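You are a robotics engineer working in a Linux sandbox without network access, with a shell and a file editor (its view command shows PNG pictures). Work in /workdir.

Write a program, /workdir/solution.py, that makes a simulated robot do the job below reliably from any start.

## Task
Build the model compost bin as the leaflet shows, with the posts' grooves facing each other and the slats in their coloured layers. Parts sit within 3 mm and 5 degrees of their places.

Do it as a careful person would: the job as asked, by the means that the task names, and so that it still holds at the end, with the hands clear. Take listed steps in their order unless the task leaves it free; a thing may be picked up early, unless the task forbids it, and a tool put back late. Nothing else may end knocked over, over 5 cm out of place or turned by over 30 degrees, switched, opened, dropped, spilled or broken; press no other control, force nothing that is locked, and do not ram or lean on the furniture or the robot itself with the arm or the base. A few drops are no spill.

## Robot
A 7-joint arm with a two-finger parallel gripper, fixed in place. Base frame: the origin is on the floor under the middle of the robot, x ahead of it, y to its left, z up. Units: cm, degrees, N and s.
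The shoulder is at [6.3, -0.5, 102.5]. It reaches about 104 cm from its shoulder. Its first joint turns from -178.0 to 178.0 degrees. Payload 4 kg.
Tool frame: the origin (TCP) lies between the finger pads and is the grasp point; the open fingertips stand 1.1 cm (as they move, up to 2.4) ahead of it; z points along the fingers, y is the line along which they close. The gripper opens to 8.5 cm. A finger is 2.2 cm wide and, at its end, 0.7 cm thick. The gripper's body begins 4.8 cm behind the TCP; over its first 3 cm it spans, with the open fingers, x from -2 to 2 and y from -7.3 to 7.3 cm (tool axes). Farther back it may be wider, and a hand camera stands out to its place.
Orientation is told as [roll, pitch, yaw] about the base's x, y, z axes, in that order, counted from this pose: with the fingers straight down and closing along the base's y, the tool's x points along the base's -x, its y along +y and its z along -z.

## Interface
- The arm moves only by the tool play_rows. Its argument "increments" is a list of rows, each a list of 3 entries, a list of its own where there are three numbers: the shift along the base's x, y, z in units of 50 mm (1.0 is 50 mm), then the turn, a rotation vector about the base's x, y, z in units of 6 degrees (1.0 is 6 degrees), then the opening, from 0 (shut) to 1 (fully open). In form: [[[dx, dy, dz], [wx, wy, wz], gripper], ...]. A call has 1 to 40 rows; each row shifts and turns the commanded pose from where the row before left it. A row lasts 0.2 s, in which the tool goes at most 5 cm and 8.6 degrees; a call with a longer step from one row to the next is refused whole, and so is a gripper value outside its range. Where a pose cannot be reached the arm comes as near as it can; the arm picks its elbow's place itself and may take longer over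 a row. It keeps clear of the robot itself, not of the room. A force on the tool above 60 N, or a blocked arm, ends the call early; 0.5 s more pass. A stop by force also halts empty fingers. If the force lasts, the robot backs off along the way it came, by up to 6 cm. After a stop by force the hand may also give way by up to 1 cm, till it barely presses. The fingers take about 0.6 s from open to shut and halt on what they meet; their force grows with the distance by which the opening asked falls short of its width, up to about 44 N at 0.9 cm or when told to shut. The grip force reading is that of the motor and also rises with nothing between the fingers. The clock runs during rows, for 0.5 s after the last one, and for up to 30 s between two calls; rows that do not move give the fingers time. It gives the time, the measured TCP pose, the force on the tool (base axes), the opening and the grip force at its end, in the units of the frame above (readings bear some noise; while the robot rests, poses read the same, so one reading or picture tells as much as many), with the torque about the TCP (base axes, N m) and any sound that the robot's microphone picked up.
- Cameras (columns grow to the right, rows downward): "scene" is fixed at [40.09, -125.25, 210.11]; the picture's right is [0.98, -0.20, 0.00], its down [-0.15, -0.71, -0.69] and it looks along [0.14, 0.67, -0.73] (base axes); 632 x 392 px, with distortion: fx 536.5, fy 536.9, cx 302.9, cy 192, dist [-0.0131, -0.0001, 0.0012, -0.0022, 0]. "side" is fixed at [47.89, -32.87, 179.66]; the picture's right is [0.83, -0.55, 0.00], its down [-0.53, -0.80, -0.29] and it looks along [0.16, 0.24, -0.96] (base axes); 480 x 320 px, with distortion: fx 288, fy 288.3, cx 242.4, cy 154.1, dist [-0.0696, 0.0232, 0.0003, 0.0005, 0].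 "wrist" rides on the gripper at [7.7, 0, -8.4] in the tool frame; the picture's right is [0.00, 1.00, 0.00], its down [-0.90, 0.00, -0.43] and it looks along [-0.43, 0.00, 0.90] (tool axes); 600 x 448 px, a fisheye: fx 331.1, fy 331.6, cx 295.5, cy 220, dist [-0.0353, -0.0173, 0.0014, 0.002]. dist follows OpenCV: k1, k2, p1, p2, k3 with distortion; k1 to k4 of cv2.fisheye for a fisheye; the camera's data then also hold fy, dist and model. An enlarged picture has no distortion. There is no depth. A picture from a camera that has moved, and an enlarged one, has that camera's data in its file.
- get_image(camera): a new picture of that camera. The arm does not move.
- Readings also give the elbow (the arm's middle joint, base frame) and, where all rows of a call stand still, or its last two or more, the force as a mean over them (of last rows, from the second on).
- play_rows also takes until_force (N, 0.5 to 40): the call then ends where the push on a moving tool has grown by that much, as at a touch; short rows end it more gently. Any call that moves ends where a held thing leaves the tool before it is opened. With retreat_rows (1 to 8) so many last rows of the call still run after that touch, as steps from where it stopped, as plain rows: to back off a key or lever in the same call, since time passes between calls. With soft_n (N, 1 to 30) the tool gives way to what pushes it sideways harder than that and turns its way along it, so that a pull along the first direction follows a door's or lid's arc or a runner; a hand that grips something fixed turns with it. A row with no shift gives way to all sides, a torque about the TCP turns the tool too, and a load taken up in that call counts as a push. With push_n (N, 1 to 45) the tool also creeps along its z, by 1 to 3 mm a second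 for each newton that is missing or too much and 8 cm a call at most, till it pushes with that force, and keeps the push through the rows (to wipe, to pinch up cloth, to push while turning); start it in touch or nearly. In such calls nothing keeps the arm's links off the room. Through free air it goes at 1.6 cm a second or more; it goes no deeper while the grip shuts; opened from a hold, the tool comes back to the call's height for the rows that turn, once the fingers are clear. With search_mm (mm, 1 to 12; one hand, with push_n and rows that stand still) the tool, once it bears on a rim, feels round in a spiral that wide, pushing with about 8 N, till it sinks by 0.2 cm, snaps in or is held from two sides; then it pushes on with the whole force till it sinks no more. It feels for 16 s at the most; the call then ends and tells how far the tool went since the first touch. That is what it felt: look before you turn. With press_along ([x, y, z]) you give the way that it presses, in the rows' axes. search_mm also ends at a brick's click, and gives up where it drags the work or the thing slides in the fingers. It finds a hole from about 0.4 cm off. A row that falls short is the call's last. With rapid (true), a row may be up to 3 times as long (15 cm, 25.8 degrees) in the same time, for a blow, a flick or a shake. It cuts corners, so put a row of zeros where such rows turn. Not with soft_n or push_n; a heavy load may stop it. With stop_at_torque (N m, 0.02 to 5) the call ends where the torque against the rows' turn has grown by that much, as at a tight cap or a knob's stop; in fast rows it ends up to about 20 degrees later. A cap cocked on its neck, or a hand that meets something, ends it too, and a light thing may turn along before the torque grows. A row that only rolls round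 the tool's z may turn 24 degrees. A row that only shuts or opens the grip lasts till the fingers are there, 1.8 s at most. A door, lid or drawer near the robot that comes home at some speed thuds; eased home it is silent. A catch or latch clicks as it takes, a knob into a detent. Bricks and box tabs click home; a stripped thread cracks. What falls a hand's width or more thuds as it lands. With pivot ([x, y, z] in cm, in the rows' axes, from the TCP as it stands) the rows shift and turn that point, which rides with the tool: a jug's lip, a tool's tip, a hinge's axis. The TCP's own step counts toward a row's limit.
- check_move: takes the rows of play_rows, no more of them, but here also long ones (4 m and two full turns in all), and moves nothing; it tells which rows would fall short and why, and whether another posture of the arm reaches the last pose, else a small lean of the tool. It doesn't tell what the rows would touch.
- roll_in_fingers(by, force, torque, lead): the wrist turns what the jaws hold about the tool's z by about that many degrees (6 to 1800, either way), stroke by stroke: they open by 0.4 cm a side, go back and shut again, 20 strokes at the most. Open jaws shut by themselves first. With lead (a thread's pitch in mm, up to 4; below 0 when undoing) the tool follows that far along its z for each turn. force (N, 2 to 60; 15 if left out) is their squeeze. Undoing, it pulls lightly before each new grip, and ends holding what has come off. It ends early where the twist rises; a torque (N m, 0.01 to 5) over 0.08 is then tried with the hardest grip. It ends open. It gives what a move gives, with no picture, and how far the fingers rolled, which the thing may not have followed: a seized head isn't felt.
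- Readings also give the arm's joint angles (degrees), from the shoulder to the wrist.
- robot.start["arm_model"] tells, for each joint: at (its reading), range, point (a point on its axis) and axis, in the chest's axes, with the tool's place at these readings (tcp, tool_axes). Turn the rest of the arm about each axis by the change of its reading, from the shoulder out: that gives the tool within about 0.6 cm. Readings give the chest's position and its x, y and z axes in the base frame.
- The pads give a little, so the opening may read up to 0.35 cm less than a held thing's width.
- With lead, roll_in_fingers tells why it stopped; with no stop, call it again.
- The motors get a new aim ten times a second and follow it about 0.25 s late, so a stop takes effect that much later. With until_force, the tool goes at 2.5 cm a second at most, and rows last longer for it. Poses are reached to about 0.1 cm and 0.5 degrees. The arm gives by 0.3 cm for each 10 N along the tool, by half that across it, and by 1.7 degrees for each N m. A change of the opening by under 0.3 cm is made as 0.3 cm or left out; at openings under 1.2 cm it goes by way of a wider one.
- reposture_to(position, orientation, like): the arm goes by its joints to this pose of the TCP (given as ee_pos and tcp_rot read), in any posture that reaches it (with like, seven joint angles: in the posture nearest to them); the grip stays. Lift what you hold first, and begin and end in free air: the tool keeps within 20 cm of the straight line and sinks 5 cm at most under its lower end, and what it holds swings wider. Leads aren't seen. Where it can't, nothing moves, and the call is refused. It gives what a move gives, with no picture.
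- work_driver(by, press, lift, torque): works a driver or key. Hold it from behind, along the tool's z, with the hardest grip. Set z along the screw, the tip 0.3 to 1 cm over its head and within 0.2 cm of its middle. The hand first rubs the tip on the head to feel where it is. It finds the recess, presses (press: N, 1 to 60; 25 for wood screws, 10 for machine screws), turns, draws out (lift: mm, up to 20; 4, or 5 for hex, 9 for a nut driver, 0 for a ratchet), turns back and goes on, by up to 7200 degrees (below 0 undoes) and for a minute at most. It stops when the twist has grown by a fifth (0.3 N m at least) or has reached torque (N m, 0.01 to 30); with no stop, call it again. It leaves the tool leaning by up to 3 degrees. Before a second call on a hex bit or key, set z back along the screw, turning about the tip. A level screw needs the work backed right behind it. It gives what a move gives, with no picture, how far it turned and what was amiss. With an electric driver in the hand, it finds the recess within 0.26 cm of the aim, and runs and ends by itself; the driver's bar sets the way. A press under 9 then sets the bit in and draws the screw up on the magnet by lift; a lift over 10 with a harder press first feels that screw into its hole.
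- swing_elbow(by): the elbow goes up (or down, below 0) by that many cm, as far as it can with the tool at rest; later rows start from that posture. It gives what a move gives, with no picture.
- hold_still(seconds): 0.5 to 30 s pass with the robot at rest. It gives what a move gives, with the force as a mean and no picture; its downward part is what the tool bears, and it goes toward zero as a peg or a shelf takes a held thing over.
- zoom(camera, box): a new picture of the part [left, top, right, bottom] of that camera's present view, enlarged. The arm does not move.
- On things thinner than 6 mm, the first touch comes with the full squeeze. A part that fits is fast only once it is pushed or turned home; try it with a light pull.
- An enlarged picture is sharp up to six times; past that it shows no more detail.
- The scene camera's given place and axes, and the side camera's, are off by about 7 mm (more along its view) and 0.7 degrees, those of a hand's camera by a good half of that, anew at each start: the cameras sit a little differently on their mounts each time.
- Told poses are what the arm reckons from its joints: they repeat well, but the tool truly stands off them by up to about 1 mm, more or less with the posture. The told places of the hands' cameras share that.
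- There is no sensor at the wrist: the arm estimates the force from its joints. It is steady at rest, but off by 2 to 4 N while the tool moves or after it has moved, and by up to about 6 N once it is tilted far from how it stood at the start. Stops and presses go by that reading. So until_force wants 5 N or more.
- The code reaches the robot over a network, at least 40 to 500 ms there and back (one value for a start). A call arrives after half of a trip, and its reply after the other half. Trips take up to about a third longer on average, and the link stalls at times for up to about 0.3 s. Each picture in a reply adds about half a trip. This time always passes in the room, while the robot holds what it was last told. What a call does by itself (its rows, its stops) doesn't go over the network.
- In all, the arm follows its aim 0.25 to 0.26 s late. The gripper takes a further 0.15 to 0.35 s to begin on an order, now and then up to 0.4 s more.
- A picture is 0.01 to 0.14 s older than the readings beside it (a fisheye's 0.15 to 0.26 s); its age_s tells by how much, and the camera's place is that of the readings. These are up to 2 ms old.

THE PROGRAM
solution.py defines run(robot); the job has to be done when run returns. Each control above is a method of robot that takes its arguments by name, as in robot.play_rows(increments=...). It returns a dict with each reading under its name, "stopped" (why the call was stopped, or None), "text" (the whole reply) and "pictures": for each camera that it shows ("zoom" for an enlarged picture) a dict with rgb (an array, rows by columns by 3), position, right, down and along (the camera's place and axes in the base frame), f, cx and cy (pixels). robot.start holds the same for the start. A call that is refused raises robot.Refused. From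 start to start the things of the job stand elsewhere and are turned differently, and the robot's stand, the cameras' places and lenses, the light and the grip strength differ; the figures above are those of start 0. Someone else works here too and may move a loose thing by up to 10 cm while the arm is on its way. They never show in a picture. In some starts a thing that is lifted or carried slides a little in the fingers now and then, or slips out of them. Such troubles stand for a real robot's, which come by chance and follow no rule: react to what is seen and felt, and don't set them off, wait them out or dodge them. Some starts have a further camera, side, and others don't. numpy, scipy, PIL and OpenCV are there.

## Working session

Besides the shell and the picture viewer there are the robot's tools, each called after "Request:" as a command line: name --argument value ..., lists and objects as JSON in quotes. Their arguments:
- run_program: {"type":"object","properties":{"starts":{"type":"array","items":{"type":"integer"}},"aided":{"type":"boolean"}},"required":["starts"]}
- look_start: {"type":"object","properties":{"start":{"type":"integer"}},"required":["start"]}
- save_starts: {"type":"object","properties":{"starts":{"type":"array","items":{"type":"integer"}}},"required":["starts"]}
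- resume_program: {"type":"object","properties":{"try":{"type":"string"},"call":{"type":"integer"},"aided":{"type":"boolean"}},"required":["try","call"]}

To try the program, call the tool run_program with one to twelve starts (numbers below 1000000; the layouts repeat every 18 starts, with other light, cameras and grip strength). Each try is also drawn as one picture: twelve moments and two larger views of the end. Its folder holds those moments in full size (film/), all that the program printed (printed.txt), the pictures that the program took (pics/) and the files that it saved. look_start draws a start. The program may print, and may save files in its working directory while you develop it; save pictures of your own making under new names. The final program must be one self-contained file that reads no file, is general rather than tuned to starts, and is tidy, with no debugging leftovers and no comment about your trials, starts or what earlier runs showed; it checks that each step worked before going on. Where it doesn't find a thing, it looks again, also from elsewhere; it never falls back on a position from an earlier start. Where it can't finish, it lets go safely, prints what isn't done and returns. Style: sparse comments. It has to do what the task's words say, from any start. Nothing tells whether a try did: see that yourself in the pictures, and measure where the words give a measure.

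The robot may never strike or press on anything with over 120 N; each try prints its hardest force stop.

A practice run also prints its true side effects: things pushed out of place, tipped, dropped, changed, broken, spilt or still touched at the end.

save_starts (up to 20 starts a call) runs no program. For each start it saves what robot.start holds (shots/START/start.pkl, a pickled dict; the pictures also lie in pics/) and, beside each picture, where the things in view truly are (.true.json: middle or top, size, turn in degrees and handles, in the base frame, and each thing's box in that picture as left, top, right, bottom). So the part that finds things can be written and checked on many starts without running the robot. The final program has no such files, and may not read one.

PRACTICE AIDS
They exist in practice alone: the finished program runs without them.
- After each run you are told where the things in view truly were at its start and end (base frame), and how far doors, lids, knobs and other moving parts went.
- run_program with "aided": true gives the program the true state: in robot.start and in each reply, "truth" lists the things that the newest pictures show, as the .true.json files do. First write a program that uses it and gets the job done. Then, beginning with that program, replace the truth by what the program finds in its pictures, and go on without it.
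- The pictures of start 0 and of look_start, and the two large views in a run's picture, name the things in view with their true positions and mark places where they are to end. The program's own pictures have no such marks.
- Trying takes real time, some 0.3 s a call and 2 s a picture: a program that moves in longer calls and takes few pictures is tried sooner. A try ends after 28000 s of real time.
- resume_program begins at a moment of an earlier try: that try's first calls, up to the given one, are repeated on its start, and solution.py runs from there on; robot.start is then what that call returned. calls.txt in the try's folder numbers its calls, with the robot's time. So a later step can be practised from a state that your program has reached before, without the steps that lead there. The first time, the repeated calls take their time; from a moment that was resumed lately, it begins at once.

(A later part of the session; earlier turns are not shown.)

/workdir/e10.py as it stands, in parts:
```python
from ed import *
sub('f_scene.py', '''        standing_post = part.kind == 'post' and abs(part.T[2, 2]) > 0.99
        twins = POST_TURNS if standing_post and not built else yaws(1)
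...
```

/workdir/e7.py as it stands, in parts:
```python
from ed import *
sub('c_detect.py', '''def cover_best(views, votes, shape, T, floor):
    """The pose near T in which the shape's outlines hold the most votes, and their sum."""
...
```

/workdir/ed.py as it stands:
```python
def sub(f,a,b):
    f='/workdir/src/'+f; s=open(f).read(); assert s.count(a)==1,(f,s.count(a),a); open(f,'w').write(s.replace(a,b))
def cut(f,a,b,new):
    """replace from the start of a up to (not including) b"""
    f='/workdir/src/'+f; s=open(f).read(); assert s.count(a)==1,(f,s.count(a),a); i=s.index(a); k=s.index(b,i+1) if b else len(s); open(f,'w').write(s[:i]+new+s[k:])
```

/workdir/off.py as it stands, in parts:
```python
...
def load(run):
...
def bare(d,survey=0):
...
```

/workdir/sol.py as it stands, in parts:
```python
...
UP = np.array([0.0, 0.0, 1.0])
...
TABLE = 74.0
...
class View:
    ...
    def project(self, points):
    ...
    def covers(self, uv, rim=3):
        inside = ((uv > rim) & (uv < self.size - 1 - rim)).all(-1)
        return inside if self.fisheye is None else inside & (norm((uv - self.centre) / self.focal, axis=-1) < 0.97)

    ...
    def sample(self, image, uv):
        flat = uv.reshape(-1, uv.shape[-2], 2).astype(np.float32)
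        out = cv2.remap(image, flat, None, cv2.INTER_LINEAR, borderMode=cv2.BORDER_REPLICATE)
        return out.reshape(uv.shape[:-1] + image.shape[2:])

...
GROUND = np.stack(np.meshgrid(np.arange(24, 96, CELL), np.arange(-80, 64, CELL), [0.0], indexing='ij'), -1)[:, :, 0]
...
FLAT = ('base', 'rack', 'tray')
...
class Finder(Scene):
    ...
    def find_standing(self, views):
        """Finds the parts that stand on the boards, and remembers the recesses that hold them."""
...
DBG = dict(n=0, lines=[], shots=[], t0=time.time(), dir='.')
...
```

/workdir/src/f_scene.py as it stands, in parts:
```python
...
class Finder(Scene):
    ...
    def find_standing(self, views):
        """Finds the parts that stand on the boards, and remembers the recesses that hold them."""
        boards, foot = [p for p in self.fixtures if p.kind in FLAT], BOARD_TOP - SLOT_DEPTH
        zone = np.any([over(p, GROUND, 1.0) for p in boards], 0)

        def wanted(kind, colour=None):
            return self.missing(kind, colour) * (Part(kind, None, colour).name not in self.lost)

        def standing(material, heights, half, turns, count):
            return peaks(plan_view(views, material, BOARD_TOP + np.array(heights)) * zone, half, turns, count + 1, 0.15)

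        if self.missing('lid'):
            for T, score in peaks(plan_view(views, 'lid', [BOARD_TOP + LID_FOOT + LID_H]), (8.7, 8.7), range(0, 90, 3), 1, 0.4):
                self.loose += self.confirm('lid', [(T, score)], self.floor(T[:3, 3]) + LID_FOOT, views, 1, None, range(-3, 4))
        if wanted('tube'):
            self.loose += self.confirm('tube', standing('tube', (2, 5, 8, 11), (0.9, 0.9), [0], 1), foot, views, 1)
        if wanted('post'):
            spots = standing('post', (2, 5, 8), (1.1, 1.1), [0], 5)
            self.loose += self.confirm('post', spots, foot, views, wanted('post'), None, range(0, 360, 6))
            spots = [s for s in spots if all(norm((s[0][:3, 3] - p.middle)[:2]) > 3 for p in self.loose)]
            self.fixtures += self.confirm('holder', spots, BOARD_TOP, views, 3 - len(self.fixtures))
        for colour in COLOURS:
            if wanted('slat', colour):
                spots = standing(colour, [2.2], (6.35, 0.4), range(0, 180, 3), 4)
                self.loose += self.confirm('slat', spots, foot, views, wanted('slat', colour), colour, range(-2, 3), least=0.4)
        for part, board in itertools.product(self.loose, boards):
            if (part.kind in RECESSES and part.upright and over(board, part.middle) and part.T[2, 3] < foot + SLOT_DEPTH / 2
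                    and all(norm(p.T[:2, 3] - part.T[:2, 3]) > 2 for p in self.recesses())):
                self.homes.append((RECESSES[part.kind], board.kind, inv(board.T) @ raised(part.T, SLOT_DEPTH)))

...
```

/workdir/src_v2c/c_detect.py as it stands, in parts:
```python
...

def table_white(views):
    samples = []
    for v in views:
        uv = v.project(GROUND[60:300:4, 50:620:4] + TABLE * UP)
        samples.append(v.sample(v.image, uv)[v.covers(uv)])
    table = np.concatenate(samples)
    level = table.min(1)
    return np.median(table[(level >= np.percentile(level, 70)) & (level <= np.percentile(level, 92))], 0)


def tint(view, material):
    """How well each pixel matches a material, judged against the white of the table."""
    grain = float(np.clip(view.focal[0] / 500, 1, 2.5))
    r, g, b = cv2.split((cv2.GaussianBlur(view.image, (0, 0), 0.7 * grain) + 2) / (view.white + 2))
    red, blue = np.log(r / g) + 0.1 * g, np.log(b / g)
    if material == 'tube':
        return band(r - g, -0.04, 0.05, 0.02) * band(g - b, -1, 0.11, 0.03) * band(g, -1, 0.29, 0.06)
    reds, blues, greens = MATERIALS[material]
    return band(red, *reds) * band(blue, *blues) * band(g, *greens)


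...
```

View /workdir/view/t66.png

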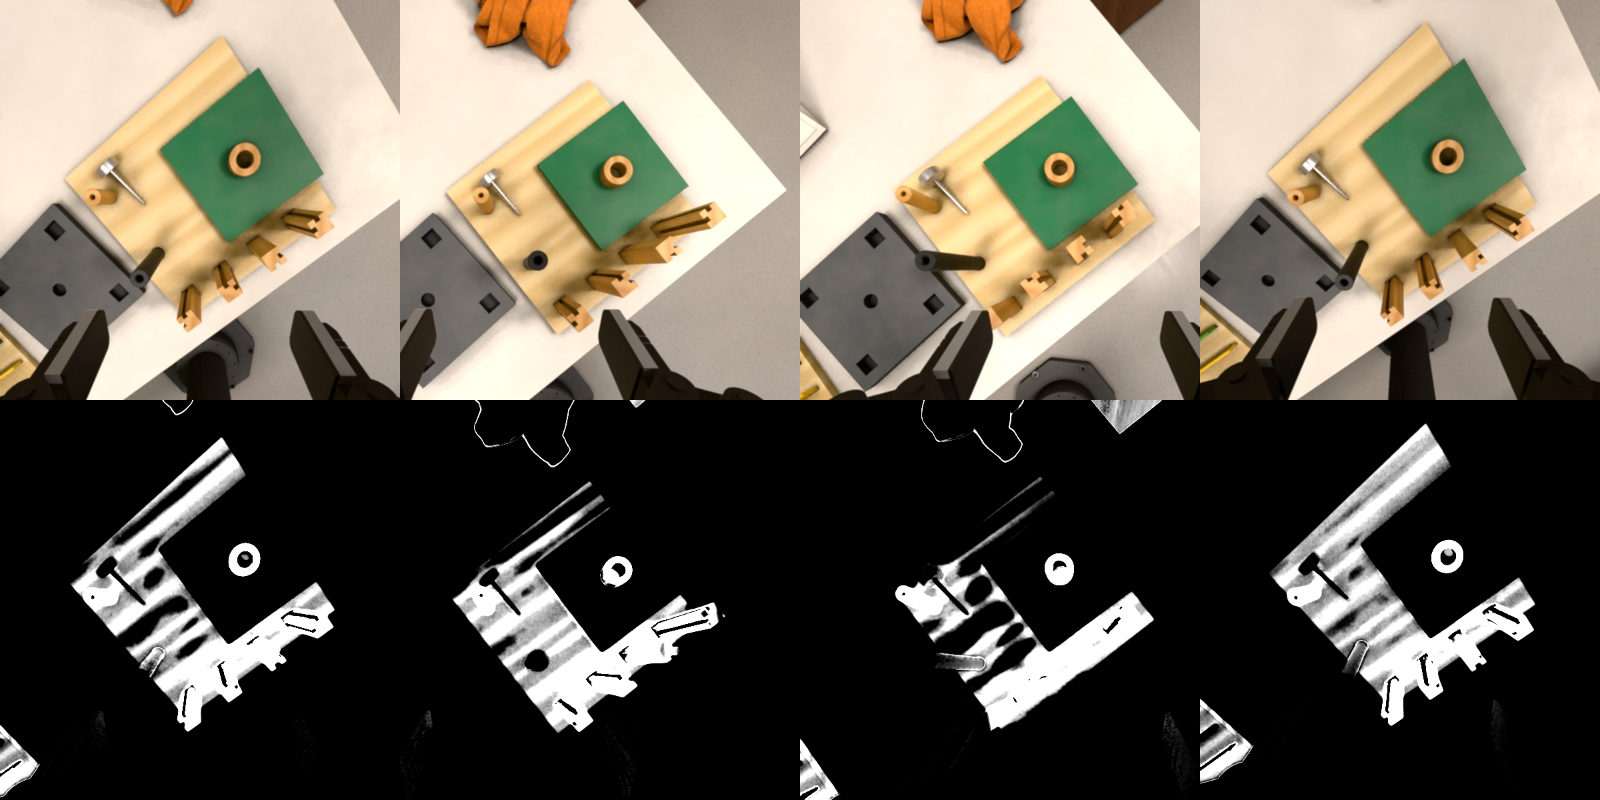

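```bash
cd /workdir; cat > t_w.py <<'E'
from off import *
import sys,os
rows=[]
for run in sorted(os.listdir('runs')):
    if run[:3] not in ('017','018','019','020','021'): continue
    try: d=load(run)
    except Exception as e: print(run,'skip',str(e)[:40]); continue
    if not d.get('surveys'): continue
    vs=[d['view'](k) for k in (1,2,3)]
    if any(v.fisheye is None for v in vs): continue
    s=[]
    for v in vs:
        uv = v.project(GROUND[60:300:4, 50:620:4] + TABLE * UP)
        s.append(v.sample(v.image, uv)[v.covers(uv)])
    t=np.concatenate(s); level=t.min(1)
    w=np.median(t[(level >= np.percentile(level, 70)) & (level <= np.percentile(level, 92))], 0)
    out=[]
    for lo,hi in((150,180),(180,200),(200,220),(220,235),(235,248)):
        m=(t.max(1)>lo)&(t.max(1)<hi)&(t.min(1)>0.8*t.max(1))
        c=np.median(t[m]/t[m][:,1:2],0) if m.sum()>30 else [0,0,0]
        out.append('%4d %.3f %.3f'%(m.sum(),c[0],c[2]))
    print(run,w.round(),'%.3f %.3f |'%(w[0]/w[1],w[2]/w[1]),' | '.join(out))
E
python t_w.py
```

```text
017_start10 [250. 247. 235.] 1.010 0.949 |  242 1.011 0.946 |  434 1.012 0.944 |  821 1.011 0.946 | 1855 1.010 0.946 | 3332 1.009 0.949
017_start11 [208. 205. 206.] 1.015 1.008 | 1189 1.013 1.013 | 1917 1.016 1.008 | 5022 1.015 1.009 | 1359 1.015 1.009 |    6 0.000 0.000
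017_start13 [235. 229. 220.] 1.026 0.960 |  879 1.031 0.959 |  492 1.028 0.960 | 1349 1.027 0.957 | 4141 1.025 0.961 | 4250 1.025 0.961
017_start3 [207. 195. 182.] 1.060 0.934 |  801 1.063 0.931 | 2173 1.060 0.933 | 5947 1.059 0.935 |  915 1.060 0.938 |    0 0.000 0.000
017_start4 [202. 207. 198.] 0.977 0.954 | 1341 0.976 0.953 | 3614 0.978 0.953 | 4398 0.976 0.955 | 1695 0.975 0.959 |   87 0.977 0.958
017_start5 [223. 222. 210.] 1.003 0.945 | 1752 1.003 0.943 |  976 1.004 0.945 | 3151 1.004 0.944 | 3416 1.004 0.945 | 1265 1.003 0.945
017_start7 [235. 231. 221.] 1.016 0.957 |  527 1.019 0.954 |  615 1.016 0.957 | 2508 1.015 0.958 | 3550 1.015 0.958 | 3124 1.016 0.957
017_start8 [254. 254. 240.] 1.002 0.946 |  534 1.017 0.937 |  685 1.016 0.940 |  831 1.012 0.942 | 2907 1.007 0.944 | 1451 1.005 0.946
018_start8 skip (70, 69)
019_start1 [224. 203. 183.] 1.104 0.903 |  760 1.101 0.907 | 1551 1.104 0.904 | 2818 1.105 0.902 | 2561 1.103 0.905 | 1764 1.102 0.906
019_start12 [252. 237. 219.] 1.064 0.925 |  487 1.064 0.937 |  537 1.064 0.933 | 1027 1.069 0.923 | 1403 1.071 0.921 | 2252 1.069 0.923
019_start14 [196. 194. 191.] 1.009 0.982 | 3368 1.006 0.990 | 3039 1.008 0.982 | 3102 1.008 0.986 |  487 1.007 0.987 |    1 0.000 0.000
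019_start15 [235. 218. 190.] 1.080 0.875 |  195 1.079 0.876 |  318 1.078 0.876 | 1138 1.076 0.877 | 3132 1.077 0.877 | 3166 1.078 0.880
019_start16 [227. 213. 193.] 1.068 0.908 |  693 1.068 0.900 | 1579 1.061 0.903 | 3139 1.068 0.908 | 3207 1.067 0.910 | 2312 1.066 0.912
019_start17 [170. 175. 170.] 0.972 0.974 | 4106 0.973 0.976 | 2586 0.974 0.975 |  920 0.975 0.975 |   65 0.974 0.974 |    0 0.000 0.000
019_start2 [200. 195. 179.] 1.025 0.918 | 1749 1.023 0.923 | 3725 1.023 0.921 | 3795 1.023 0.922 |  557 1.023 0.923 |    7 0.000 0.000
019_start6 [193. 188. 177.] 1.028 0.939 | 3063 1.027 0.938 | 4458 1.026 0.939 | 2243 1.028 0.938 |  484 1.030 0.936 |  194 1.034 0.931
019_start9 [209. 207. 201.] 1.012 0.975 | 1246 1.011 0.977 | 2811 1.011 0.975 | 4670 1.012 0.978 | 1669 1.014 0.974 |  143 1.032 0.953
020_start36 [221. 210. 198.] 1.054 0.941 | 2396 1.057 0.946 |  442 1.057 0.939 | 2085 1.055 0.940 | 4893 1.052 0.942 |  107 1.050 0.943
020_start39 [226. 228. 220.] 0.992 0.967 | 1110 0.990 0.967 | 2550 0.992 0.965 | 1488 0.992 0.964 | 3055 0.991 0.967 | 2188 0.991 0.967
020_start40 [243. 238. 232.] 1.020 0.972 |  545 0.999 1.015 |  229 1.020 0.975 |  872 1.019 0.973 | 3840 1.017 0.978 | 2934 1.021 0.974
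020_start41 [226. 224. 223.] 1.008 0.996 | 1286 1.006 1.005 | 1763 1.008 1.000 | 2873 1.006 0.997 | 1926 1.007 0.997 | 1868 1.008 0.997
020_start42 [189. 177. 166.] 1.068 0.939 | 3351 1.070 0.937 | 5093 1.067 0.941 | 1731 1.066 0.942 |    3 0.000 0.000 |    0 0.000 0.000
020_start43 [201. 195. 191.] 1.031 0.977 | 1831 1.028 0.979 | 4447 1.029 0.979 | 3495 1.029 0.981 |  896 1.034 0.978 |  341 1.028 0.983
020_start44 [224. 204. 187.] 1.095 0.918 | 1649 1.105 0.911 | 1414 1.099 0.916 | 3001 1.099 0.917 | 3717 1.096 0.919 | 1310 1.100 0.917
020_start49 [222. 209. 195.] 1.062 0.930 |  902 1.067 0.932 |  686 1.067 0.929 | 4406 1.064 0.931 | 4939 1.061 0.932 |  351 1.068 0.926
020_start52 [222. 214. 213.] 1.038 0.995 |  890 1.036 0.995 | 2111 1.037 0.995 | 3445 1.038 0.998 | 2597 1.037 1.000 | 1845 1.037 1.003
020_start53 [231. 226. 215.] 1.020 0.953 | 1295 1.018 0.957 | 2024 1.017 0.962 | 1002 1.020 0.952 | 2206 1.018 0.954 | 2141 1.017 0.956
021_start57 [243. 235. 224.] 1.036 0.954 |  776 1.035 0.957 |  629 1.034 0.963 |  914 1.037 0.956 | 2155 1.039 0.950 | 4293 1.037 0.953
021_start58 [219. 210. 199.] 1.043 0.948 |  750 1.044 0.948 | 1858 1.043 0.947 | 4079 1.043 0.950 | 3132 1.042 0.952 |  852 1.043 0.953
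021_start59 [232. 224. 205.] 1.036 0.917 | 1124 1.052 0.905 | 1104 1.047 0.909 | 1303 1.040 0.914 | 4254 1.037 0.918 | 3877 1.040 0.917
021_start60 [240. 230. 210.] 1.043 0.914 |  256 1.056 0.902 |  447 1.054 0.901 |  930 1.050 0.904 | 3669 1.044 0.915 | 6201 1.042 0.918
021_start61 [178. 173. 160.] 1.032 0.929 | 6031 1.033 0.929 | 3249 1.033 0.930 |  722 1.036 0.928 |    7 0.000 0.000 |    0 0.000 0.000
021_start62 [226. 224. 218.] 1.011 0.976 | 1248 1.014 0.975 | 1416 1.011 0.978 | 2760 1.009 0.976 | 3789 1.011 0.976 | 1942 1.011 0.977
021_start63 [241. 226. 207.] 1.068 0.916 |  340 1.066 0.911 |  466 1.068 0.910 | 1468 1.064 0.914 | 2370 1.065 0.917 | 3189 1.067 0.915
021_start64 [219. 221. 208.] 0.994 0.945 |  736 0.998 0.942 | 1134 0.998 0.943 | 4953 0.996 0.943 | 4653 0.993 0.947 |  124 0.996 0.945
021_start66 [255. 255. 254.] 1.000 0.996 |  715 1.078 0.914 |  201 1.072 0.926 |  618 1.071 0.929 |  433 1.071 0.928 |  197 1.075 0.921
021_start67 [226. 202. 191.] 1.116 0.942 | 1107 1.119 0.943 | 1240 1.115 0.939 | 3038 1.115 0.940 | 3657 1.115 0.942 | 1728 1.115 0.942
021_start70 [240. 238. 233.] 1.012 0.982 |  913 0.989 1.023 |  729 1.005 0.972 | 2529 1.010 0.983 | 2532 1.009 0.987 | 2624 1.012 0.983
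021_start71 [234. 224. 217.] 1.044 0.969 | 1108 1.045 0.973 | 1518 1.050 0.973 | 2143 1.047 0.973 | 1707 1.045 0.972 | 2540 1.044 0.971
```

```bash
cd /workdir; python - <<'E'
from ed import *
cut('c_detect.py','def table_white(views):','def tint(','''def table_white(views):
    """The colour of the white table; its hue is taken from where the pictures are not overexposed."""
    samples = []
    for v in views:
        uv = v.project(GROUND[60:300:4, 50:620:4] + TABLE * UP)
        samples.append(v.sample(v.image, uv)[v.covers(uv)])
    table = np.concatenate(samples)
    low, high = table.min(1), table.max(1)
    grey = table[(high < 248) & (low > 0.75 * high) & (low > 0.55 * np.percentile(low, 80))]
    hue = np.median(grey / grey[:, 1:2], 0)
    return hue * np.median(table[(low >= np.percentile(low, 70)) & (low <= np.percentile(low, 92))] / hue, 0).max()


''')
E
python build.py --lib
cat > t_w2.py <<'E'
from off import *
import sys,os
for run in sorted(os.listdir('runs')):
    if run[:3] not in ('017','019','020','021'): continue
    try: d=load(run)
    except Exception as e: continue
    if not d.get('surveys'): continue
    vs=[d['view'](k) for k in (1,2,3)]
    if any(v.fisheye is None for v in vs): continue
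    w=table_white(vs); o=d['white']
    print(run,o.round(),w.round(),'%.3f %.3f'%(w[0]/w[1]-o[0]/o[1],w[2]/w[1]-o[2]/o[1]))
E
python t_w2.py; python mont.py view/m.png 3 $(ls runs/021_start66/pics/*.png | sort -t/ -k4 -n | grep -v "/000" | sed -n 2,4p)
```

```text
2211 lines
017_start10 [249. 247. 234.] [250. 248. 235.] -0.000 -0.001
017_start11 [207. 204. 206.] [208. 205. 207.] -0.000 0.001
017_start13 [235. 229. 220.] [235. 230. 221.] -0.001 0.001
017_start3 [207. 195. 182.] [207. 195. 183.] -0.000 0.001
017_start4 [203. 207. 198.] [202. 207. 198.] -0.001 0.001
017_start5 [223. 222. 210.] [224. 223. 210.] 0.001 -0.002
017_start7 [235. 231. 221.] [235. 231. 221.] -0.001 0.000
017_start8 [254. 254. 240.] [256. 254. 240.] 0.005 -0.000
019_start1 [223. 202. 182.] [224. 203. 183.] -0.000 0.001
019_start12 [252. 236. 219.] [253. 237. 219.] 0.005 -0.001
019_start14 [197. 195. 191.] [196. 195. 192.] -0.002 0.005
019_start15 [236. 218. 191.] [235. 218. 191.] -0.000 0.001
019_start16 [227. 213. 193.] [227. 213. 194.] -0.001 0.001
019_start17 [168. 173. 169.] [170. 175. 170.] -0.000 0.000
019_start2 [200. 195. 179.] [200. 195. 180.] -0.002 0.003
019_start6 [193. 188. 176.] [193. 188. 177.] -0.000 -0.000
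019_start9 [210. 207. 202.] [209. 207. 202.] -0.001 0.001
020_start36 [222. 210. 198.] [221. 210. 198.] -0.000 0.001
020_start39 [225. 227. 220.] [226. 228. 220.] -0.001 -0.002
020_start40 [243. 238. 231.] [243. 239. 233.] -0.003 0.005
020_start41 [226. 224. 223.] [226. 224. 224.] -0.001 0.003
020_start42 [189. 177. 166.] [189. 177. 166.] -0.000 0.000
020_start43 [201. 195. 191.] [201. 196. 192.] -0.001 0.002
020_start44 [224. 205. 188.] [225. 205. 187.] 0.004 -0.002
020_start49 [222. 209. 195.] [223. 209. 195.] -0.000 0.002
020_start52 [223. 215. 214.] [222. 214. 214.] -0.000 0.003
020_start53 [231. 226. 215.] [231. 227. 217.] -0.002 0.004
021_start57 [243. 235. 224.] [243. 235. 224.] 0.000 -0.000
021_start58 [220. 211. 200.] [219. 210. 199.] 0.000 0.001
021_start59 [232. 224. 205.] [233. 224. 205.] 0.004 -0.002
021_start60 [240. 230. 210.] [240. 230. 211.] -0.001 0.002
021_start61 [179. 173. 161.] [178. 173. 160.] 0.002 -0.000
021_start62 [227. 224. 219.] [226. 224. 218.] -0.000 0.000
021_start63 [241. 226. 207.] [241. 227. 207.] -0.002 -0.000
021_start64 [219. 220. 208.] [220. 221. 208.] 0.001 -0.000
021_start66 [255. 255. 250.] [294. 274. 254.] 0.072 -0.055
021_start67 [226. 202. 190.] [226. 202. 191.] -0.000 0.000
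021_start70 [241. 238. 233.] [240. 238. 235.] -0.002 0.003
021_start71 [234. 224. 217.] [234. 224. 218.] 0.001 0.005
```

View /workdir/view/m.png

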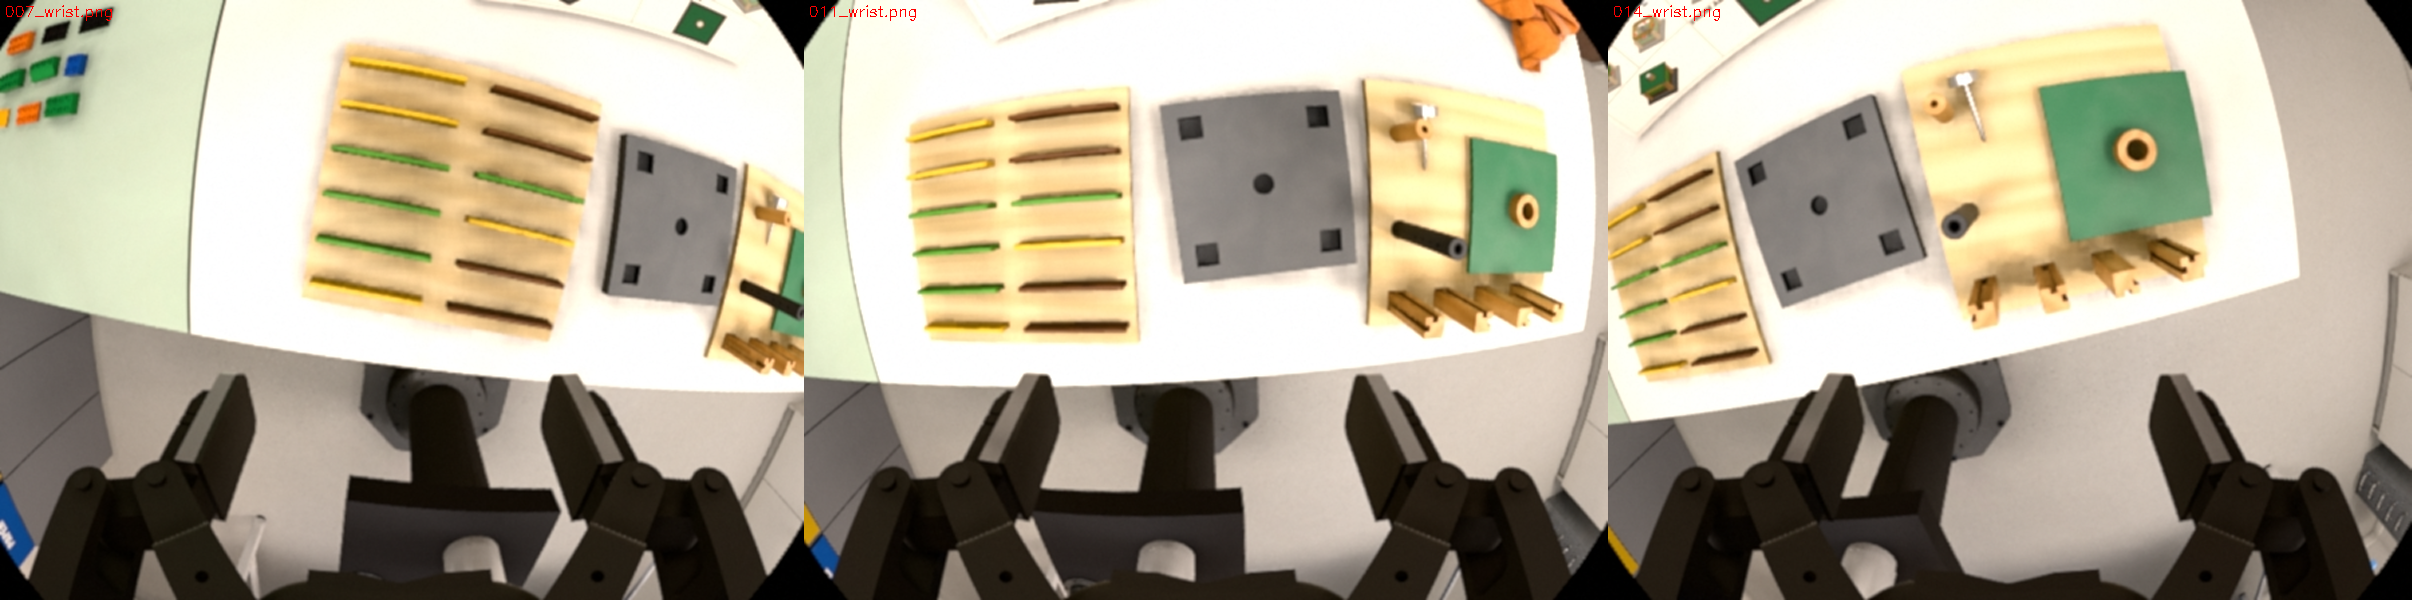

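```bash
cd /workdir; cat > t_s.py <<'E'
from off import *
import sys,os,time
def go(run):
    d=load(run)
    vs=[d['view'](k) for k in (1,2,3)]
    w=table_white(vs)
    views=vs+[d['view'](k) for k in range(11,19)]
    for v in views: v.white=w
    j=bare(d,[s for s in d['surveys'][0] if s[0] in FLAT]); j.white=w
    sol.DBG['lines']=[]
    t=time.time(); j.find_standing(views)
    L=[l for l in sol.DBG['lines'] if 'refit post' in l or 'refit holder' in l]
    idx=[i for i,l in enumerate(sol.DBG['lines']) if 'refit post' in l]
    offs=[]
    import re
    for i in idx:
        a=[float(x) for x in re.findall(r'-?\d+\.?\d*',sol.DBG['lines'][i])]; b=[float(x) for x in re.findall(r'-?\d+\.?\d*',sol.DBG['lines'][i+1])]
        offs.append('%.2f/%.2f(%.1f,%.1f)'%(a[0],b[0],a[1]-b[1],a[2]-b[2]))
    return run+' %d loose %d fix %.0fs '%(len(j.loose),len(j.fixtures),time.time()-t)+' '.join(offs)
if __name__=='__main__':
    from multiprocessing import Pool
    for r in Pool(4).imap(go,sys.argv[1:]): print(r,flush=True)
E
nproc; python t_s.py $(cd runs; ls -d 021_* 020_*)
```

```text
2
020_start36 18 loose 3 fix 80s 0.86/0.74(-0.2,-0.0) 0.23/0.62(0.7,1.0) 0.81/0.56(0.3,0.3) 0.75/0.50(0.1,-0.5) 0.77/0.43(0.3,0.6) 0.17/0.28(-0.3,-0.3)
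020_start39 18 loose 3 fix 78s 0.87/0.75(-0.1,0.0) 0.23/0.62(-0.5,-0.3) 0.77/0.54(0.4,0.2) 0.72/0.51(0.2,-0.2) 0.78/0.43(-0.2,-0.5) 0.16/0.24(0.8,-0.0)
020_start40 18 loose 3 fix 79s 0.83/0.71(-0.2,-0.1) 0.26/0.60(-0.5,-0.3) 0.81/0.56(0.2,0.0) 0.80/0.55(0.1,0.3) 0.80/0.41(0.2,0.3) 0.13/0.22(-0.6,0.0)
020_start41 18 loose 3 fix 82s 0.81/0.74(-0.3,-0.2) 0.25/0.62(0.2,0.1) 0.86/0.56(0.6,0.2) 0.81/0.51(0.1,-0.4) 0.75/0.45(0.1,0.1) 0.19/0.20(0.0,0.4)
020_start42 18 loose 3 fix 75s 0.81/0.69(0.1,0.0) 0.24/0.62(-0.1,-0.0) 0.80/0.51(0.9,0.0) 0.75/0.42(0.2,-0.4) 0.77/0.37(0.2,0.4) 0.14/0.20(-0.5,-0.3)
020_start43 18 loose 3 fix 75s 0.79/0.67(0.2,-0.1) 0.26/0.61(-0.8,-0.4) 0.80/0.48(0.5,0.4) 0.81/0.42(0.1,-0.4) 0.76/0.38(0.1,0.3) 0.14/0.21(-1.0,-0.5)
020_start44 18 loose 3 fix 76s 0.79/0.66(0.3,-0.1) 0.21/0.57(0.4,0.7) 0.83/0.53(0.8,-0.1) 0.76/0.43(0.1,-0.5) 0.74/0.41(0.2,0.1) 0.09/0.20(-0.9,0.8)
020_start49 18 loose 3 fix 75s 0.77/0.74(-0.3,-0.0) 0.27/0.59(-0.6,-0.4) 0.83/0.57(0.2,0.4) 0.81/0.53(0.1,-0.4) 0.79/0.47(-0.1,0.0) 0.16/0.22(-0.5,0.6)
020_start52 18 loose 3 fix 86s 0.87/0.71(-0.4,-0.0) 0.22/0.61(0.9,0.4) 0.78/0.52(0.0,0.2) 0.78/0.48(0.2,-0.5) 0.85/0.40(-0.2,-0.6) 0.13/0.22(0.3,-0.1)
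020_start53 18 loose 3 fix 89s 0.87/0.75(-0.2,0.0) 0.23/0.63(0.9,0.6) 0.82/0.58(0.3,0.4) 0.72/0.50(0.2,0.2) 0.74/0.47(-0.1,-0.5) 0.14/0.25(0.1,-0.2)
021_start57 18 loose 3 fix 86s 0.88/0.76(-0.2,0.0) 0.25/0.62(-0.4,-0.5) 0.76/0.58(0.2,0.4) 0.71/0.57(-0.0,-0.0) 0.74/0.52(-0.0,-0.6) 0.17/0.30(-0.1,-0.2)
021_start58 18 loose 3 fix 87s 0.86/0.72(-0.2,-0.2) 0.22/0.61(0.6,0.6) 0.80/0.53(0.1,0.4) 0.80/0.47(0.4,0.0) 0.83/0.40(-0.2,-0.6) 0.15/0.21(0.1,-0.0)
021_start59 18 loose 3 fix 80s 0.82/0.76(-0.2,-0.1) 0.81/0.61(0.2,0.3) 0.23/0.61(-0.7,-0.3) 0.72/0.56(0.2,0.1) 0.71/0.52(0.1,-0.1) 0.12/0.21(-0.1,0.4)
021_start60 18 loose 3 fix 80s 0.78/0.74(-0.3,-0.0) 0.24/0.59(-0.5,-0.5) 0.82/0.55(0.1,0.4) 0.80/0.52(0.2,0.4) 0.75/0.45(0.0,0.2) 0.09/0.23(-0.5,-0.1)
021_start61 18 loose 3 fix 74s 0.79/0.68(0.2,-0.1) 0.20/0.61(0.4,0.5) 0.77/0.49(0.5,0.4) 0.79/0.42(0.1,-0.4) 0.76/0.38(0.3,0.4) 0.12/0.20(-1.1,-0.5)
021_start62 18 loose 3 fix 75s 0.79/0.75(-0.2,-0.0) 0.24/0.60(-0.7,-0.6) 0.83/0.56(0.7,0.1) 0.75/0.50(0.1,-0.5) 0.76/0.50(-0.0,-0.0) 0.11/0.23(-0.9,-0.5)
021_start63 18 loose 3 fix 79s 0.79/0.74(-0.4,0.0) 0.27/0.59(0.2,0.1) 0.82/0.59(0.2,0.4) 0.82/0.54(0.0,0.2) 0.79/0.43(0.0,0.2) 0.13/0.23(-0.5,-0.1)
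021_start64 18 loose 3 fix 77s 0.88/0.73(-0.3,0.0) 0.23/0.64(-0.4,-0.9) 0.80/0.55(0.2,0.4) 0.75/0.50(0.1,-0.0) 0.82/0.42(-0.1,-0.6) 0.15/0.25(-0.0,-0.5)
021_start66 18 loose 3 fix 80s 0.90/0.60(0.1,-0.1) 0.23/0.59(-0.5,-0.9) 0.78/0.53(0.1,0.3) 0.72/0.42(-0.2,0.2) 0.79/0.41(-0.1,-0.7) 0.15/0.22(0.9,-0.3)
021_start67 18 loose 3 fix 73s 0.83/0.72(0.1,-0.1) 0.23/0.59(-0.6,-0.3) 0.79/0.52(0.8,-0.1) 0.76/0.48(0.3,-0.3) 0.79/0.40(0.1,0.4) 0.12/0.22(-0.8,-0.5)
021_start70 18 loose 3 fix 37s 0.89/0.71(-0.5,-0.1) 0.24/0.62(-0.3,-0.8) 0.78/0.60(0.1,-0.0) 0.76/0.56(0.1,0.1) 0.82/0.47(-0.2,-0.6) 0.12/0.24(-0.4,0.0)
021_start71 18 loose 3 fix 41s 0.88/0.74(-0.2,0.1) 0.24/0.62(-0.1,0.1) 0.82/0.59(0.3,0.3) 0.72/0.51(0.3,0.3) 0.79/0.47(-0.0,-0.5) 0.15/0.27(0.8,0.1)
```

```bash
cd /workdir; python - <<'E'
from ed import *
sub('f_scene.py',"wanted('post'), None, range(0, 360, 6))","wanted('post'), None, range(0, 360, 6), 1.4)")
E
python build.py --lib; python t_s.py 021_start66 020_start42 021_start67 021_start70; cat an.sh; ./an.sh 021_start57 021_start58 021_start59 021_start60 021_start61 021_start62 2>&1 | cut -c1-200
```

```text
2211 lines
021_start66 18 loose 3 fix 76s 0.90/0.60(0.1,-0.1) 0.23/0.59(-0.3,-0.7) 0.78/0.53(0.1,0.3) 0.72/0.42(-0.2,0.2) 0.79/0.41(-0.1,-0.7) 0.16/0.22(1.0,-0.3)
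020_start42 18 loose 3 fix 78s 0.81/0.69(0.1,0.0) 0.23/0.62(-0.1,0.0) 0.80/0.51(0.9,0.0) 0.75/0.42(0.2,-0.4) 0.77/0.37(0.2,0.4) 0.10/0.20(-0.0,-0.0)
021_start67 18 loose 3 fix 77s 0.83/0.72(0.1,-0.1) 0.23/0.59(-0.6,-0.3) 0.80/0.52(0.8,-0.1) 0.76/0.48(0.3,-0.3) 0.79/0.40(0.1,0.4) 0.12/0.22(-0.8,-0.5)
021_start70 18 loose 3 fix 75s 0.89/0.71(-0.5,-0.1) 0.24/0.62(-0.3,-0.8) 0.78/0.60(0.1,-0.0) 0.76/0.56(0.1,0.1) 0.82/0.47(-0.2,-0.6) 0.14/0.24(-1.3,0.2)
#!/bin/bash
# short account of the unusual events in runs
for r in "$@"; do echo "-- $r"; grep -n "TROUBLE\|keep\|lowered to [1-9]\|^== rest\|^== drag" runs/$r/log.txt | grep -v "^1[0-9][0-9]:   keep thermometer" | sed -E 's/ real [0-9]+//; s/ +/ /g' | cut -c1-135; done
-- 021_start57
291: lowered to 1.23 (0, 0)
299: lowered to 1.21 (0, 0)
407:TROUBLE a part slipped out of the fingers t 657.8 call 308 [48.48 12.41 81.88]
415: keep brown slat 0.63 gap -0.63 [48.5 11.13 76.39] [-0.01 1. 0.09] [-0.05 -0.09 0.99] 
-- 021_start58
575: keep yellow slat 0.97 gap -0.72 [ 53.01 -21.75 84.25] [-1. 0.07 0. ] [0. 0.01 1. ] 
604: keep lid 0.77 gap -1.15 [ 53.62 -14.77 87.04] [-1. -0.02 -0. ] [-0. -0. 1.] 
625:== rest z76 [ 53.96 -48.29] thermometer [ 55.76 -30.53 76.43] z77 cost 12.5 leans 7 8 w 3.6 [-1.28 0. 0.73] t 1320.6 call 618
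637: keep thermometer 0.84 gap -0.00 [ 56.17 -47.12 76.41] [-0.19 -0.11 -0.97] [-0.85 -0.48 0.22] 
-- 021_start59
510: lowered to 6.19 (0, 0)
648:TROUBLE the lid is not where it was t 1116.7 call 544 [ 56.38 -34.7 89.88]
657: keep lid 0.87 gap -0.03 [ 55.95 -31.31 76.79] [-0.79 0.61 -0. ] [-0. 0. 1.] 
-- 021_start60
525: keep yellow slat 0.87 gap -0.98 [48.94 1.7 84.21] [ 1. 0.09 -0. ] [0. 0.01 1. ] 
605: keep lid 0.82 gap -0.04 [ 54.77 -32.37 76.79] [-1. -0.02 -0. ] [-0. 0. 1.] 
-- 021_start61
570: keep yellow slat 0.93 gap -0.66 [45.45 -9.65 84.22] [ 0.09 -1. 0. ] [-0.1 -0.01 0.99] 
599: keep yellow slat 1.00 gap -0.67 [ 53.01 -16.01 84.28] [1. 0.09 0. ] [-0. 0.04 1. ] 
627: keep yellow slat 1.00 gap -0.66 [59.23 -8.41 84.24] [-0.09 1. -0. ] [-0. 0. 1.] 
648:== rest z100 [ 48.87 -51.11] thermometer [ 55.97 -21.14 77.94] z179 cost 19.7 leans -21 59 w 0.4 [ 0.41 -0.41 -7.41] t 1243.9 call 
660: keep thermometer 0.66 gap 0.03 [ 50.63 -48.09 76.47] [-0.12 -0.2 -0.97] [-0.5 -0.83 0.24] 
-- 021_start62
598:== rest z76 [ 54.76 -39.44] thermometer [ 61.16 -21.21 76.83] z86 cost 17.4 leans 3 13 w 0.4 [-2.12 0. -3.46] t 1084.3 call 550
604:TROUBLE the fingers missed the thermometer t 1112.2 call 561 [ 61.62 -22.33 83.78]
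607: keep thermometer 0.72 gap 0.05 [ 60.88 -20.95 76.48] [-0.08 0.21 -0.97] [-0.36 0.9 0.23] 
608:== rest z76 [ 54.76 -39.44] thermometer [ 60.88 -20.95 76.48] z77 cost 19.4 leans 26 27 w 0.4 [-2.06 0. -2.88] t 1142.8 call 574
620: keep thermometer 0.71 gap -0.08 [ 57.14 -38.27 76.34] [-0.17 -0.15 -0.97] [-0.73 -0.64 0.23] 
```

```bash
cd /workdir; ./an.sh 021_start63 021_start64 021_start67 021_start70 021_start71 2>&1 | cut -c1-200
```

```text
-- 021_start63
579:TROUBLE the fingers missed the lid t 1295.8 call 536 [ 62.56 -45.06 83.89]
588: keep lid 0.89 gap -0.03 [ 55. -39.23 76.84] [0.16 0.99 0. ] [-0. -0. 1.] 
612:== rest z76 [ 55.45 -45.37] thermometer [ 61.02 -26.36 77.07] z92 cost 21.9 leans -10 6 w 0.4 [-2.39 0. -5.56] t 1411.2 call 588
623: keep thermometer 0.69 gap 0.04 [ 53.69 -47.31 76.45] [ 0.07 0.21 -0.97] [0.32 0.92 0.23] 
-- 021_start64
169:== rest z76 [ 48.57 -43.63] thermometer [ 62.5 -30.67 75.95] z92 cost 13.8 leans -10 16 w 0.4 [-2.09 0. -1.41] t 196.4 call 77
497:TROUBLE a part slipped out of the fingers t 973.2 call 423 [68.72 -2.6 86.25]
507: keep green slat 0.88 gap -0.11 [66. 2.02 76.85] [ 0.04 1. -0. ] [-0. 0. 1.] 
663: lowered to 6.83 (0, 0)
-- 021_start67
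306:TROUBLE a part slipped out of the fingers t 549.8 call 211 [68.83 10.01 82.67]
315: keep brown slat 0.77 gap -0.09 [68.1 10.69 76.76] [-0.06 1. -0. ] [-0.01 0. 1. ] 
626:== rest z76 [ 55.93 -41.53] thermometer [ 57.29 -20.52 75.81] z91 cost 13.8 leans 17 32 w 3.6 [-1.22 0. 0.2 ] t 1468.0 call 581
637: keep thermometer 0.69 gap 0.00 [ 55.13 -44.09 76.38] [ 0.13 0.18 -0.97] [0.56 0.8 0.23] 
-- 021_start70
308:TROUBLE a part slipped out of the fingers t 472.6 call 209 [ 63.89 -18.58 92.06]
318: keep brown slat 0.64 gap -0.02 [ 68.71 -17.84 75.64] [0.13 0.99 0.01] [-0.01 -0.01 1. ] 
-- 021_start71
```

```bash
cd /workdir; sed -n 548,575p runs/021_start61/log.txt | cut -c1-200; echo ...; sed -n 498,530p runs/021_start59/log.txt | cut -c1-200; echo ...; sed -n 282,308p runs/021_start57/log.txt | cut -c1-200
```

```text
   carry 36 heights 3.1 3.1 19.9
   elbow [-76.2  28.3 -74.8 106.2  29.7  68.6  87. ]
  [082] refit post share 0.98 shot 96 [44.79 -2.71 74.85] -85.0 moved [ 0.18  0.07  0.13 -0.22  0.28 -0.04]
  [083] refit post share 0.98 shot 97 [ 46.08 -16.7   74.78] 4.9 moved [ 0.15 -0.07  0.01 -0.01  0.18 -0.16]
     tight 0.95 loose 0.95 [ 0.02  0.07  0.01  0.08 -0.89  0.02]
  [084] grip yellow slat share 0.95 shot 98 [ 38.74 -14.38  93.85] -84.6 moved [ 0.01  0.07 -0.03  0.08 -0.48  0.02]
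   settled 1 0.055
    h 2.75 [ 0.06  0.   -0.04 -0.17 -0.04  0.03] [-1.2 -0.2  1.4] [-0.01, -0.26, -0.11]
    h 1.15 [ 0.03 -0.01 -0.07 -0.17 -0.04  0.03] [-1.5  0.2  1.9] [-0.05, -0.17, -0.11]
    h -0.25 [ 0.11 -0.01  0.16 -0.36 -0.16  0.13] [-0.1 -0.1  7. ] [-0.11, 0.08, -0.03]
  lowered to -0.09 (0, 0)
        colour yellow slat 0.93 edges 1.00
        colour yellow slat 0.91 edges 1.00
  [085] refit yellow slat share 1.00 shot 99 [45.36 -9.61 83.11] -84.6 moved [-0.09  0.09  0.42  1.59  0.15  0.11]
   lump yellow slat [45.37 -9.66 77.88] shots 99 102 (array([45.11, -9.38, 83.79]), array([-0.06,  0.99,  0.11]))
        colour yellow slat 0.53 edges 0.38
        colour yellow slat 0.53 edges 0.41
        colour yellow slat 0.52 edges 0.44
        colour yellow slat 0.83 edges 0.52
        colour yellow slat 0.00 edges 0.00
        colour yellow slat 0.79 edges 0.93
  [086] examine yellow slat share 0.93 shot 102 [45.61 -9.64 82.62] -84.6 moved [   1.46    0.47   -1.   -160.25  -16.94  -77.95]
   keep yellow slat 0.93 gap -0.66 [45.45 -9.65 84.22] [ 0.09 -1.    0.  ] [-0.1  -0.01  0.99] 
  adopted ('slat', 3, 2) 0.18 [ 0.15  0.07 -0.06  0.47 -5.79  0.11]
== ('slat', 0, 2) yellow slat [48.49 11.06 76.  ] z0 cost 0.1 leans 0 0 w 0.6 [0.   0.   3.82] t 1046.6 real 1139 call 471
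   elbow [-16.4  27.1 -37.4  97.5  18.5  61.5  63.3]
        colour yellow slat 0.93 edges 1.00
        colour yellow slat 0.93 edges 1.00
...
== ('slat', 0, 1) green slat [58.59 21.08 76.04] z0 cost 1.0 leans 10 10 w 0.6 [ 2.25 -0.    3.8 ] t 775.6 real 927 call 372
        colour green slat 0.94 edges 0.85
        colour green slat 0.94 edges 0.85
  [069] refit green slat share 0.85 shot 81 [58.52 20.99 74.42] 90.2 moved [-0.07 -0.09 -0.03 -0.06  0.01 -0.06]
  closed 0.59 28.5 [-1.1 -1.   2.4] [ 0.08 -0.06 -0.03  0.25 -0.1  -0.05]
   carry 38 heights 3.3 4.7 19.8
  [070] refit post share 1.00 shot 82 [50.27 -7.19 74.7 ] 0.6 moved [-0.1  -0.06 -0.04 -0.14  0.03 -0.07]
  [071] refit post share 0.96 shot 83 [64.35 -7.01 74.75] 90.3 moved [ 0.06 -0.04  0.03 -0.23  0.21 -0.71]
     tight 0.63 loose 0.79 [-0.11  0.03 -0.17 -0.21  5.62  0.18]
  [072] grip green slat share 0.79 shot 84 [ 57.54 -14.13  94.07] -179.7 moved [-0.11  0.03 -0.17 -0.21  5.62  0.18]
   settled 3 0.048
    h 5.95 [ 0.14 -0.09  0.22  0.23 -0.62 -0.3 ] [0.  0.7 3.6] [-0.21, -0.11, 0.04]
  lowered to 6.19 (0, 0)
   off [ 0.06 -0.14 -0.1 ] [ 0.21  0.08 -0.2 ] [-27.3  29.7 -16.3  82.1   7.2  65.3  11.5]
  [073] refit post share 1.00 shot 85 [50.23 -7.13 74.68] 0.6 moved [-0.04  0.06 -0.02  0.04 -0.   -0.01]
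  [074] refit post share 0.92 shot 86 [64.3  -6.97 74.79] 90.7 moved [-0.05  0.04  0.04 -0.09  0.08  0.4 ]
     tight 0.65 loose 0.77 [ 0.02  0.04  0.21 -0.    2.77 -0.11]
  [075] grip green slat share 0.77 shot 87 [ 57.6  -14.03  93.7 ] -178.7 moved [ 0.02  0.04  0.21 -0.    2.77 -0.11]
   settled 0 0.045
    h 5.95 [ 0.06  0.01  0.04  0.11  0.01 -0.02] [-0.4 -0.7  1.5] [0.0, 0.17, 0.24]
    h 4.35 [ 0.06  0.    0.04  0.11  0.01 -0.02] [-0.7 -1.7  2.3] [0.18, 0.0, 0.35]
    h 2.75 [ 0.04  0.07  0.01  0.21  0.01 -0.02] [-1.2  0.3  1.3] [0.03, -0.06, 0.09]
    h 1.15 [ 0.06 -0.02  0.02  0.21  0.01 -0.02] [-0.6 -1.8  0. ] [0.27, 0.06, 0.22]
    h -0.25 [ 0.08  0.    0.17  0.1   0.21 -0.02] [ 0.5 -0.1  4.9] [-0.02, 0.26, 0.21]
  lowered to -0.06 (0, 0)
        colour green slat 0.93 edges 1.00
        colour green slat 0.93 edges 1.00
  [076] refit green slat share 1.00 shot 88 [57.25 -6.98 79.5 ] -179.0 moved [-0.01  0.04  0.12  0.07  0.09  0.08]
  adopted ('slat', 0, 1) 0.13 [-0.01  0.04  0.12  0.07  0.09  0.08]
== ('slat', 2, 1) green slat [48.59 36.69 76.05] z0 cost 1.0 leans 10 10 w 0.6 [-2.25  0.    3.8 ] t 843.0 real 990 call 408
   elbow [ 11.3  39.5 -41.4  79.6  20.   62.8  38.2]
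        colour green slat 0.94 edges 0.74
        colour green slat 0.94 edges 0.71
...
  closed 2.13 40.7 [-0.2  0.9  0.1] [-0.04 -0.01  0.04  0.01  0.01  0.21]
   carry 14 heights 2.9 3.9 6.4
  [026] refit hole share 1.00 shot 45 [56.55 -9.63 76.15] 3.6 moved [-0.03 -0.    0.   -0.   -0.    2.98]
     tight 0.68 loose 0.91 [-0.26  0.02  0.27  0.13  0.8  -0.  ]
  [027] grip tube share 0.91 shot 46 [59.5  -7.78 78.46] 15.8 moved [-0.26  0.02  0.27  0.13  0.8  -0.  ]
   settled 2 0.014
    h 1.05 [ 0.01 -0.05  0.24 -0.04 -0.3   0.14] [-0.4  0.4  4.3] [0.0, 0.18, -0.04]
   !! t 405.7 stopped in row 5: the force on the tool changed by as much as was asked; the commanded pose now lies on the row's line, as far along as the tool got []
    h -0.25 [0. 0. 0. 0. 0. 0.] [-1.7  1.9  0.6] [-0.25, -0.19, -0.01]
  lowered to 1.23 (0, 0)
  [028] refit hole share 1.00 shot 47 [56.54 -9.61 76.15] 6.6 moved [-0.    0.02  0.   -0.   -0.    3.  ]
     tight 0.87 loose 0.87 [-0.02 -0.04 -0.   -0.2  -0.04  0.03]
  [029] grip tube share 0.87 shot 48 [59.35 -7.73 78.66] 18.7 moved [-0.02 -0.04 -0.   -0.2  -0.04  0.03]
   settled 3 0.014
    h 1.05 [-0.02  0.    0.21 -0.21  0.18 -0.09] [-0.5  1.4  3.1] [-0.28, 0.16, -0.09]
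   !! t 421.7 stopped in row 5: the force on the tool changed by as much as was asked; the commanded pose now lies on the row's line, as far along as the tool got []
    h -0.25 [0. 0. 0. 0. 0. 0.] [-1.   2.  -0.7] [-0.21, -0.02, 0.02]
  lowered to 1.21 (0, 0)
  [030] refit hole share 1.00 shot 49 [56.52 -9.61 76.15] 9.8 moved [-0.03 -0.    0.   -0.   -0.    3.23]
     tight 0.82 loose 0.82 [-0.04  0.03  0.   -0.02 -0.07 -0.02]
  [031] grip tube share 0.82 shot 50 [59.26 -7.62 78.65] 21.9 moved [-0.04  0.03  0.   -0.02 -0.07 -0.02]
   settled 4 0.024
    h 1.05 [-0.02 -0.04 -0.02  0.01 -0.   -0.1 ] [-0.7 -1.9  1.5] [0.28, 0.18, 0.0]
    h -0.25 [-0.02 -0.02  0.16  0.01 -0.   -0.1 ] [-0.4  1.   2.1] [-0.23, 0.13, -0.14]
  lowered to -0.12 (1, 0)
        colour tube 0.62 edges 0.93
        colour tube 0.62 edges 0.93
```

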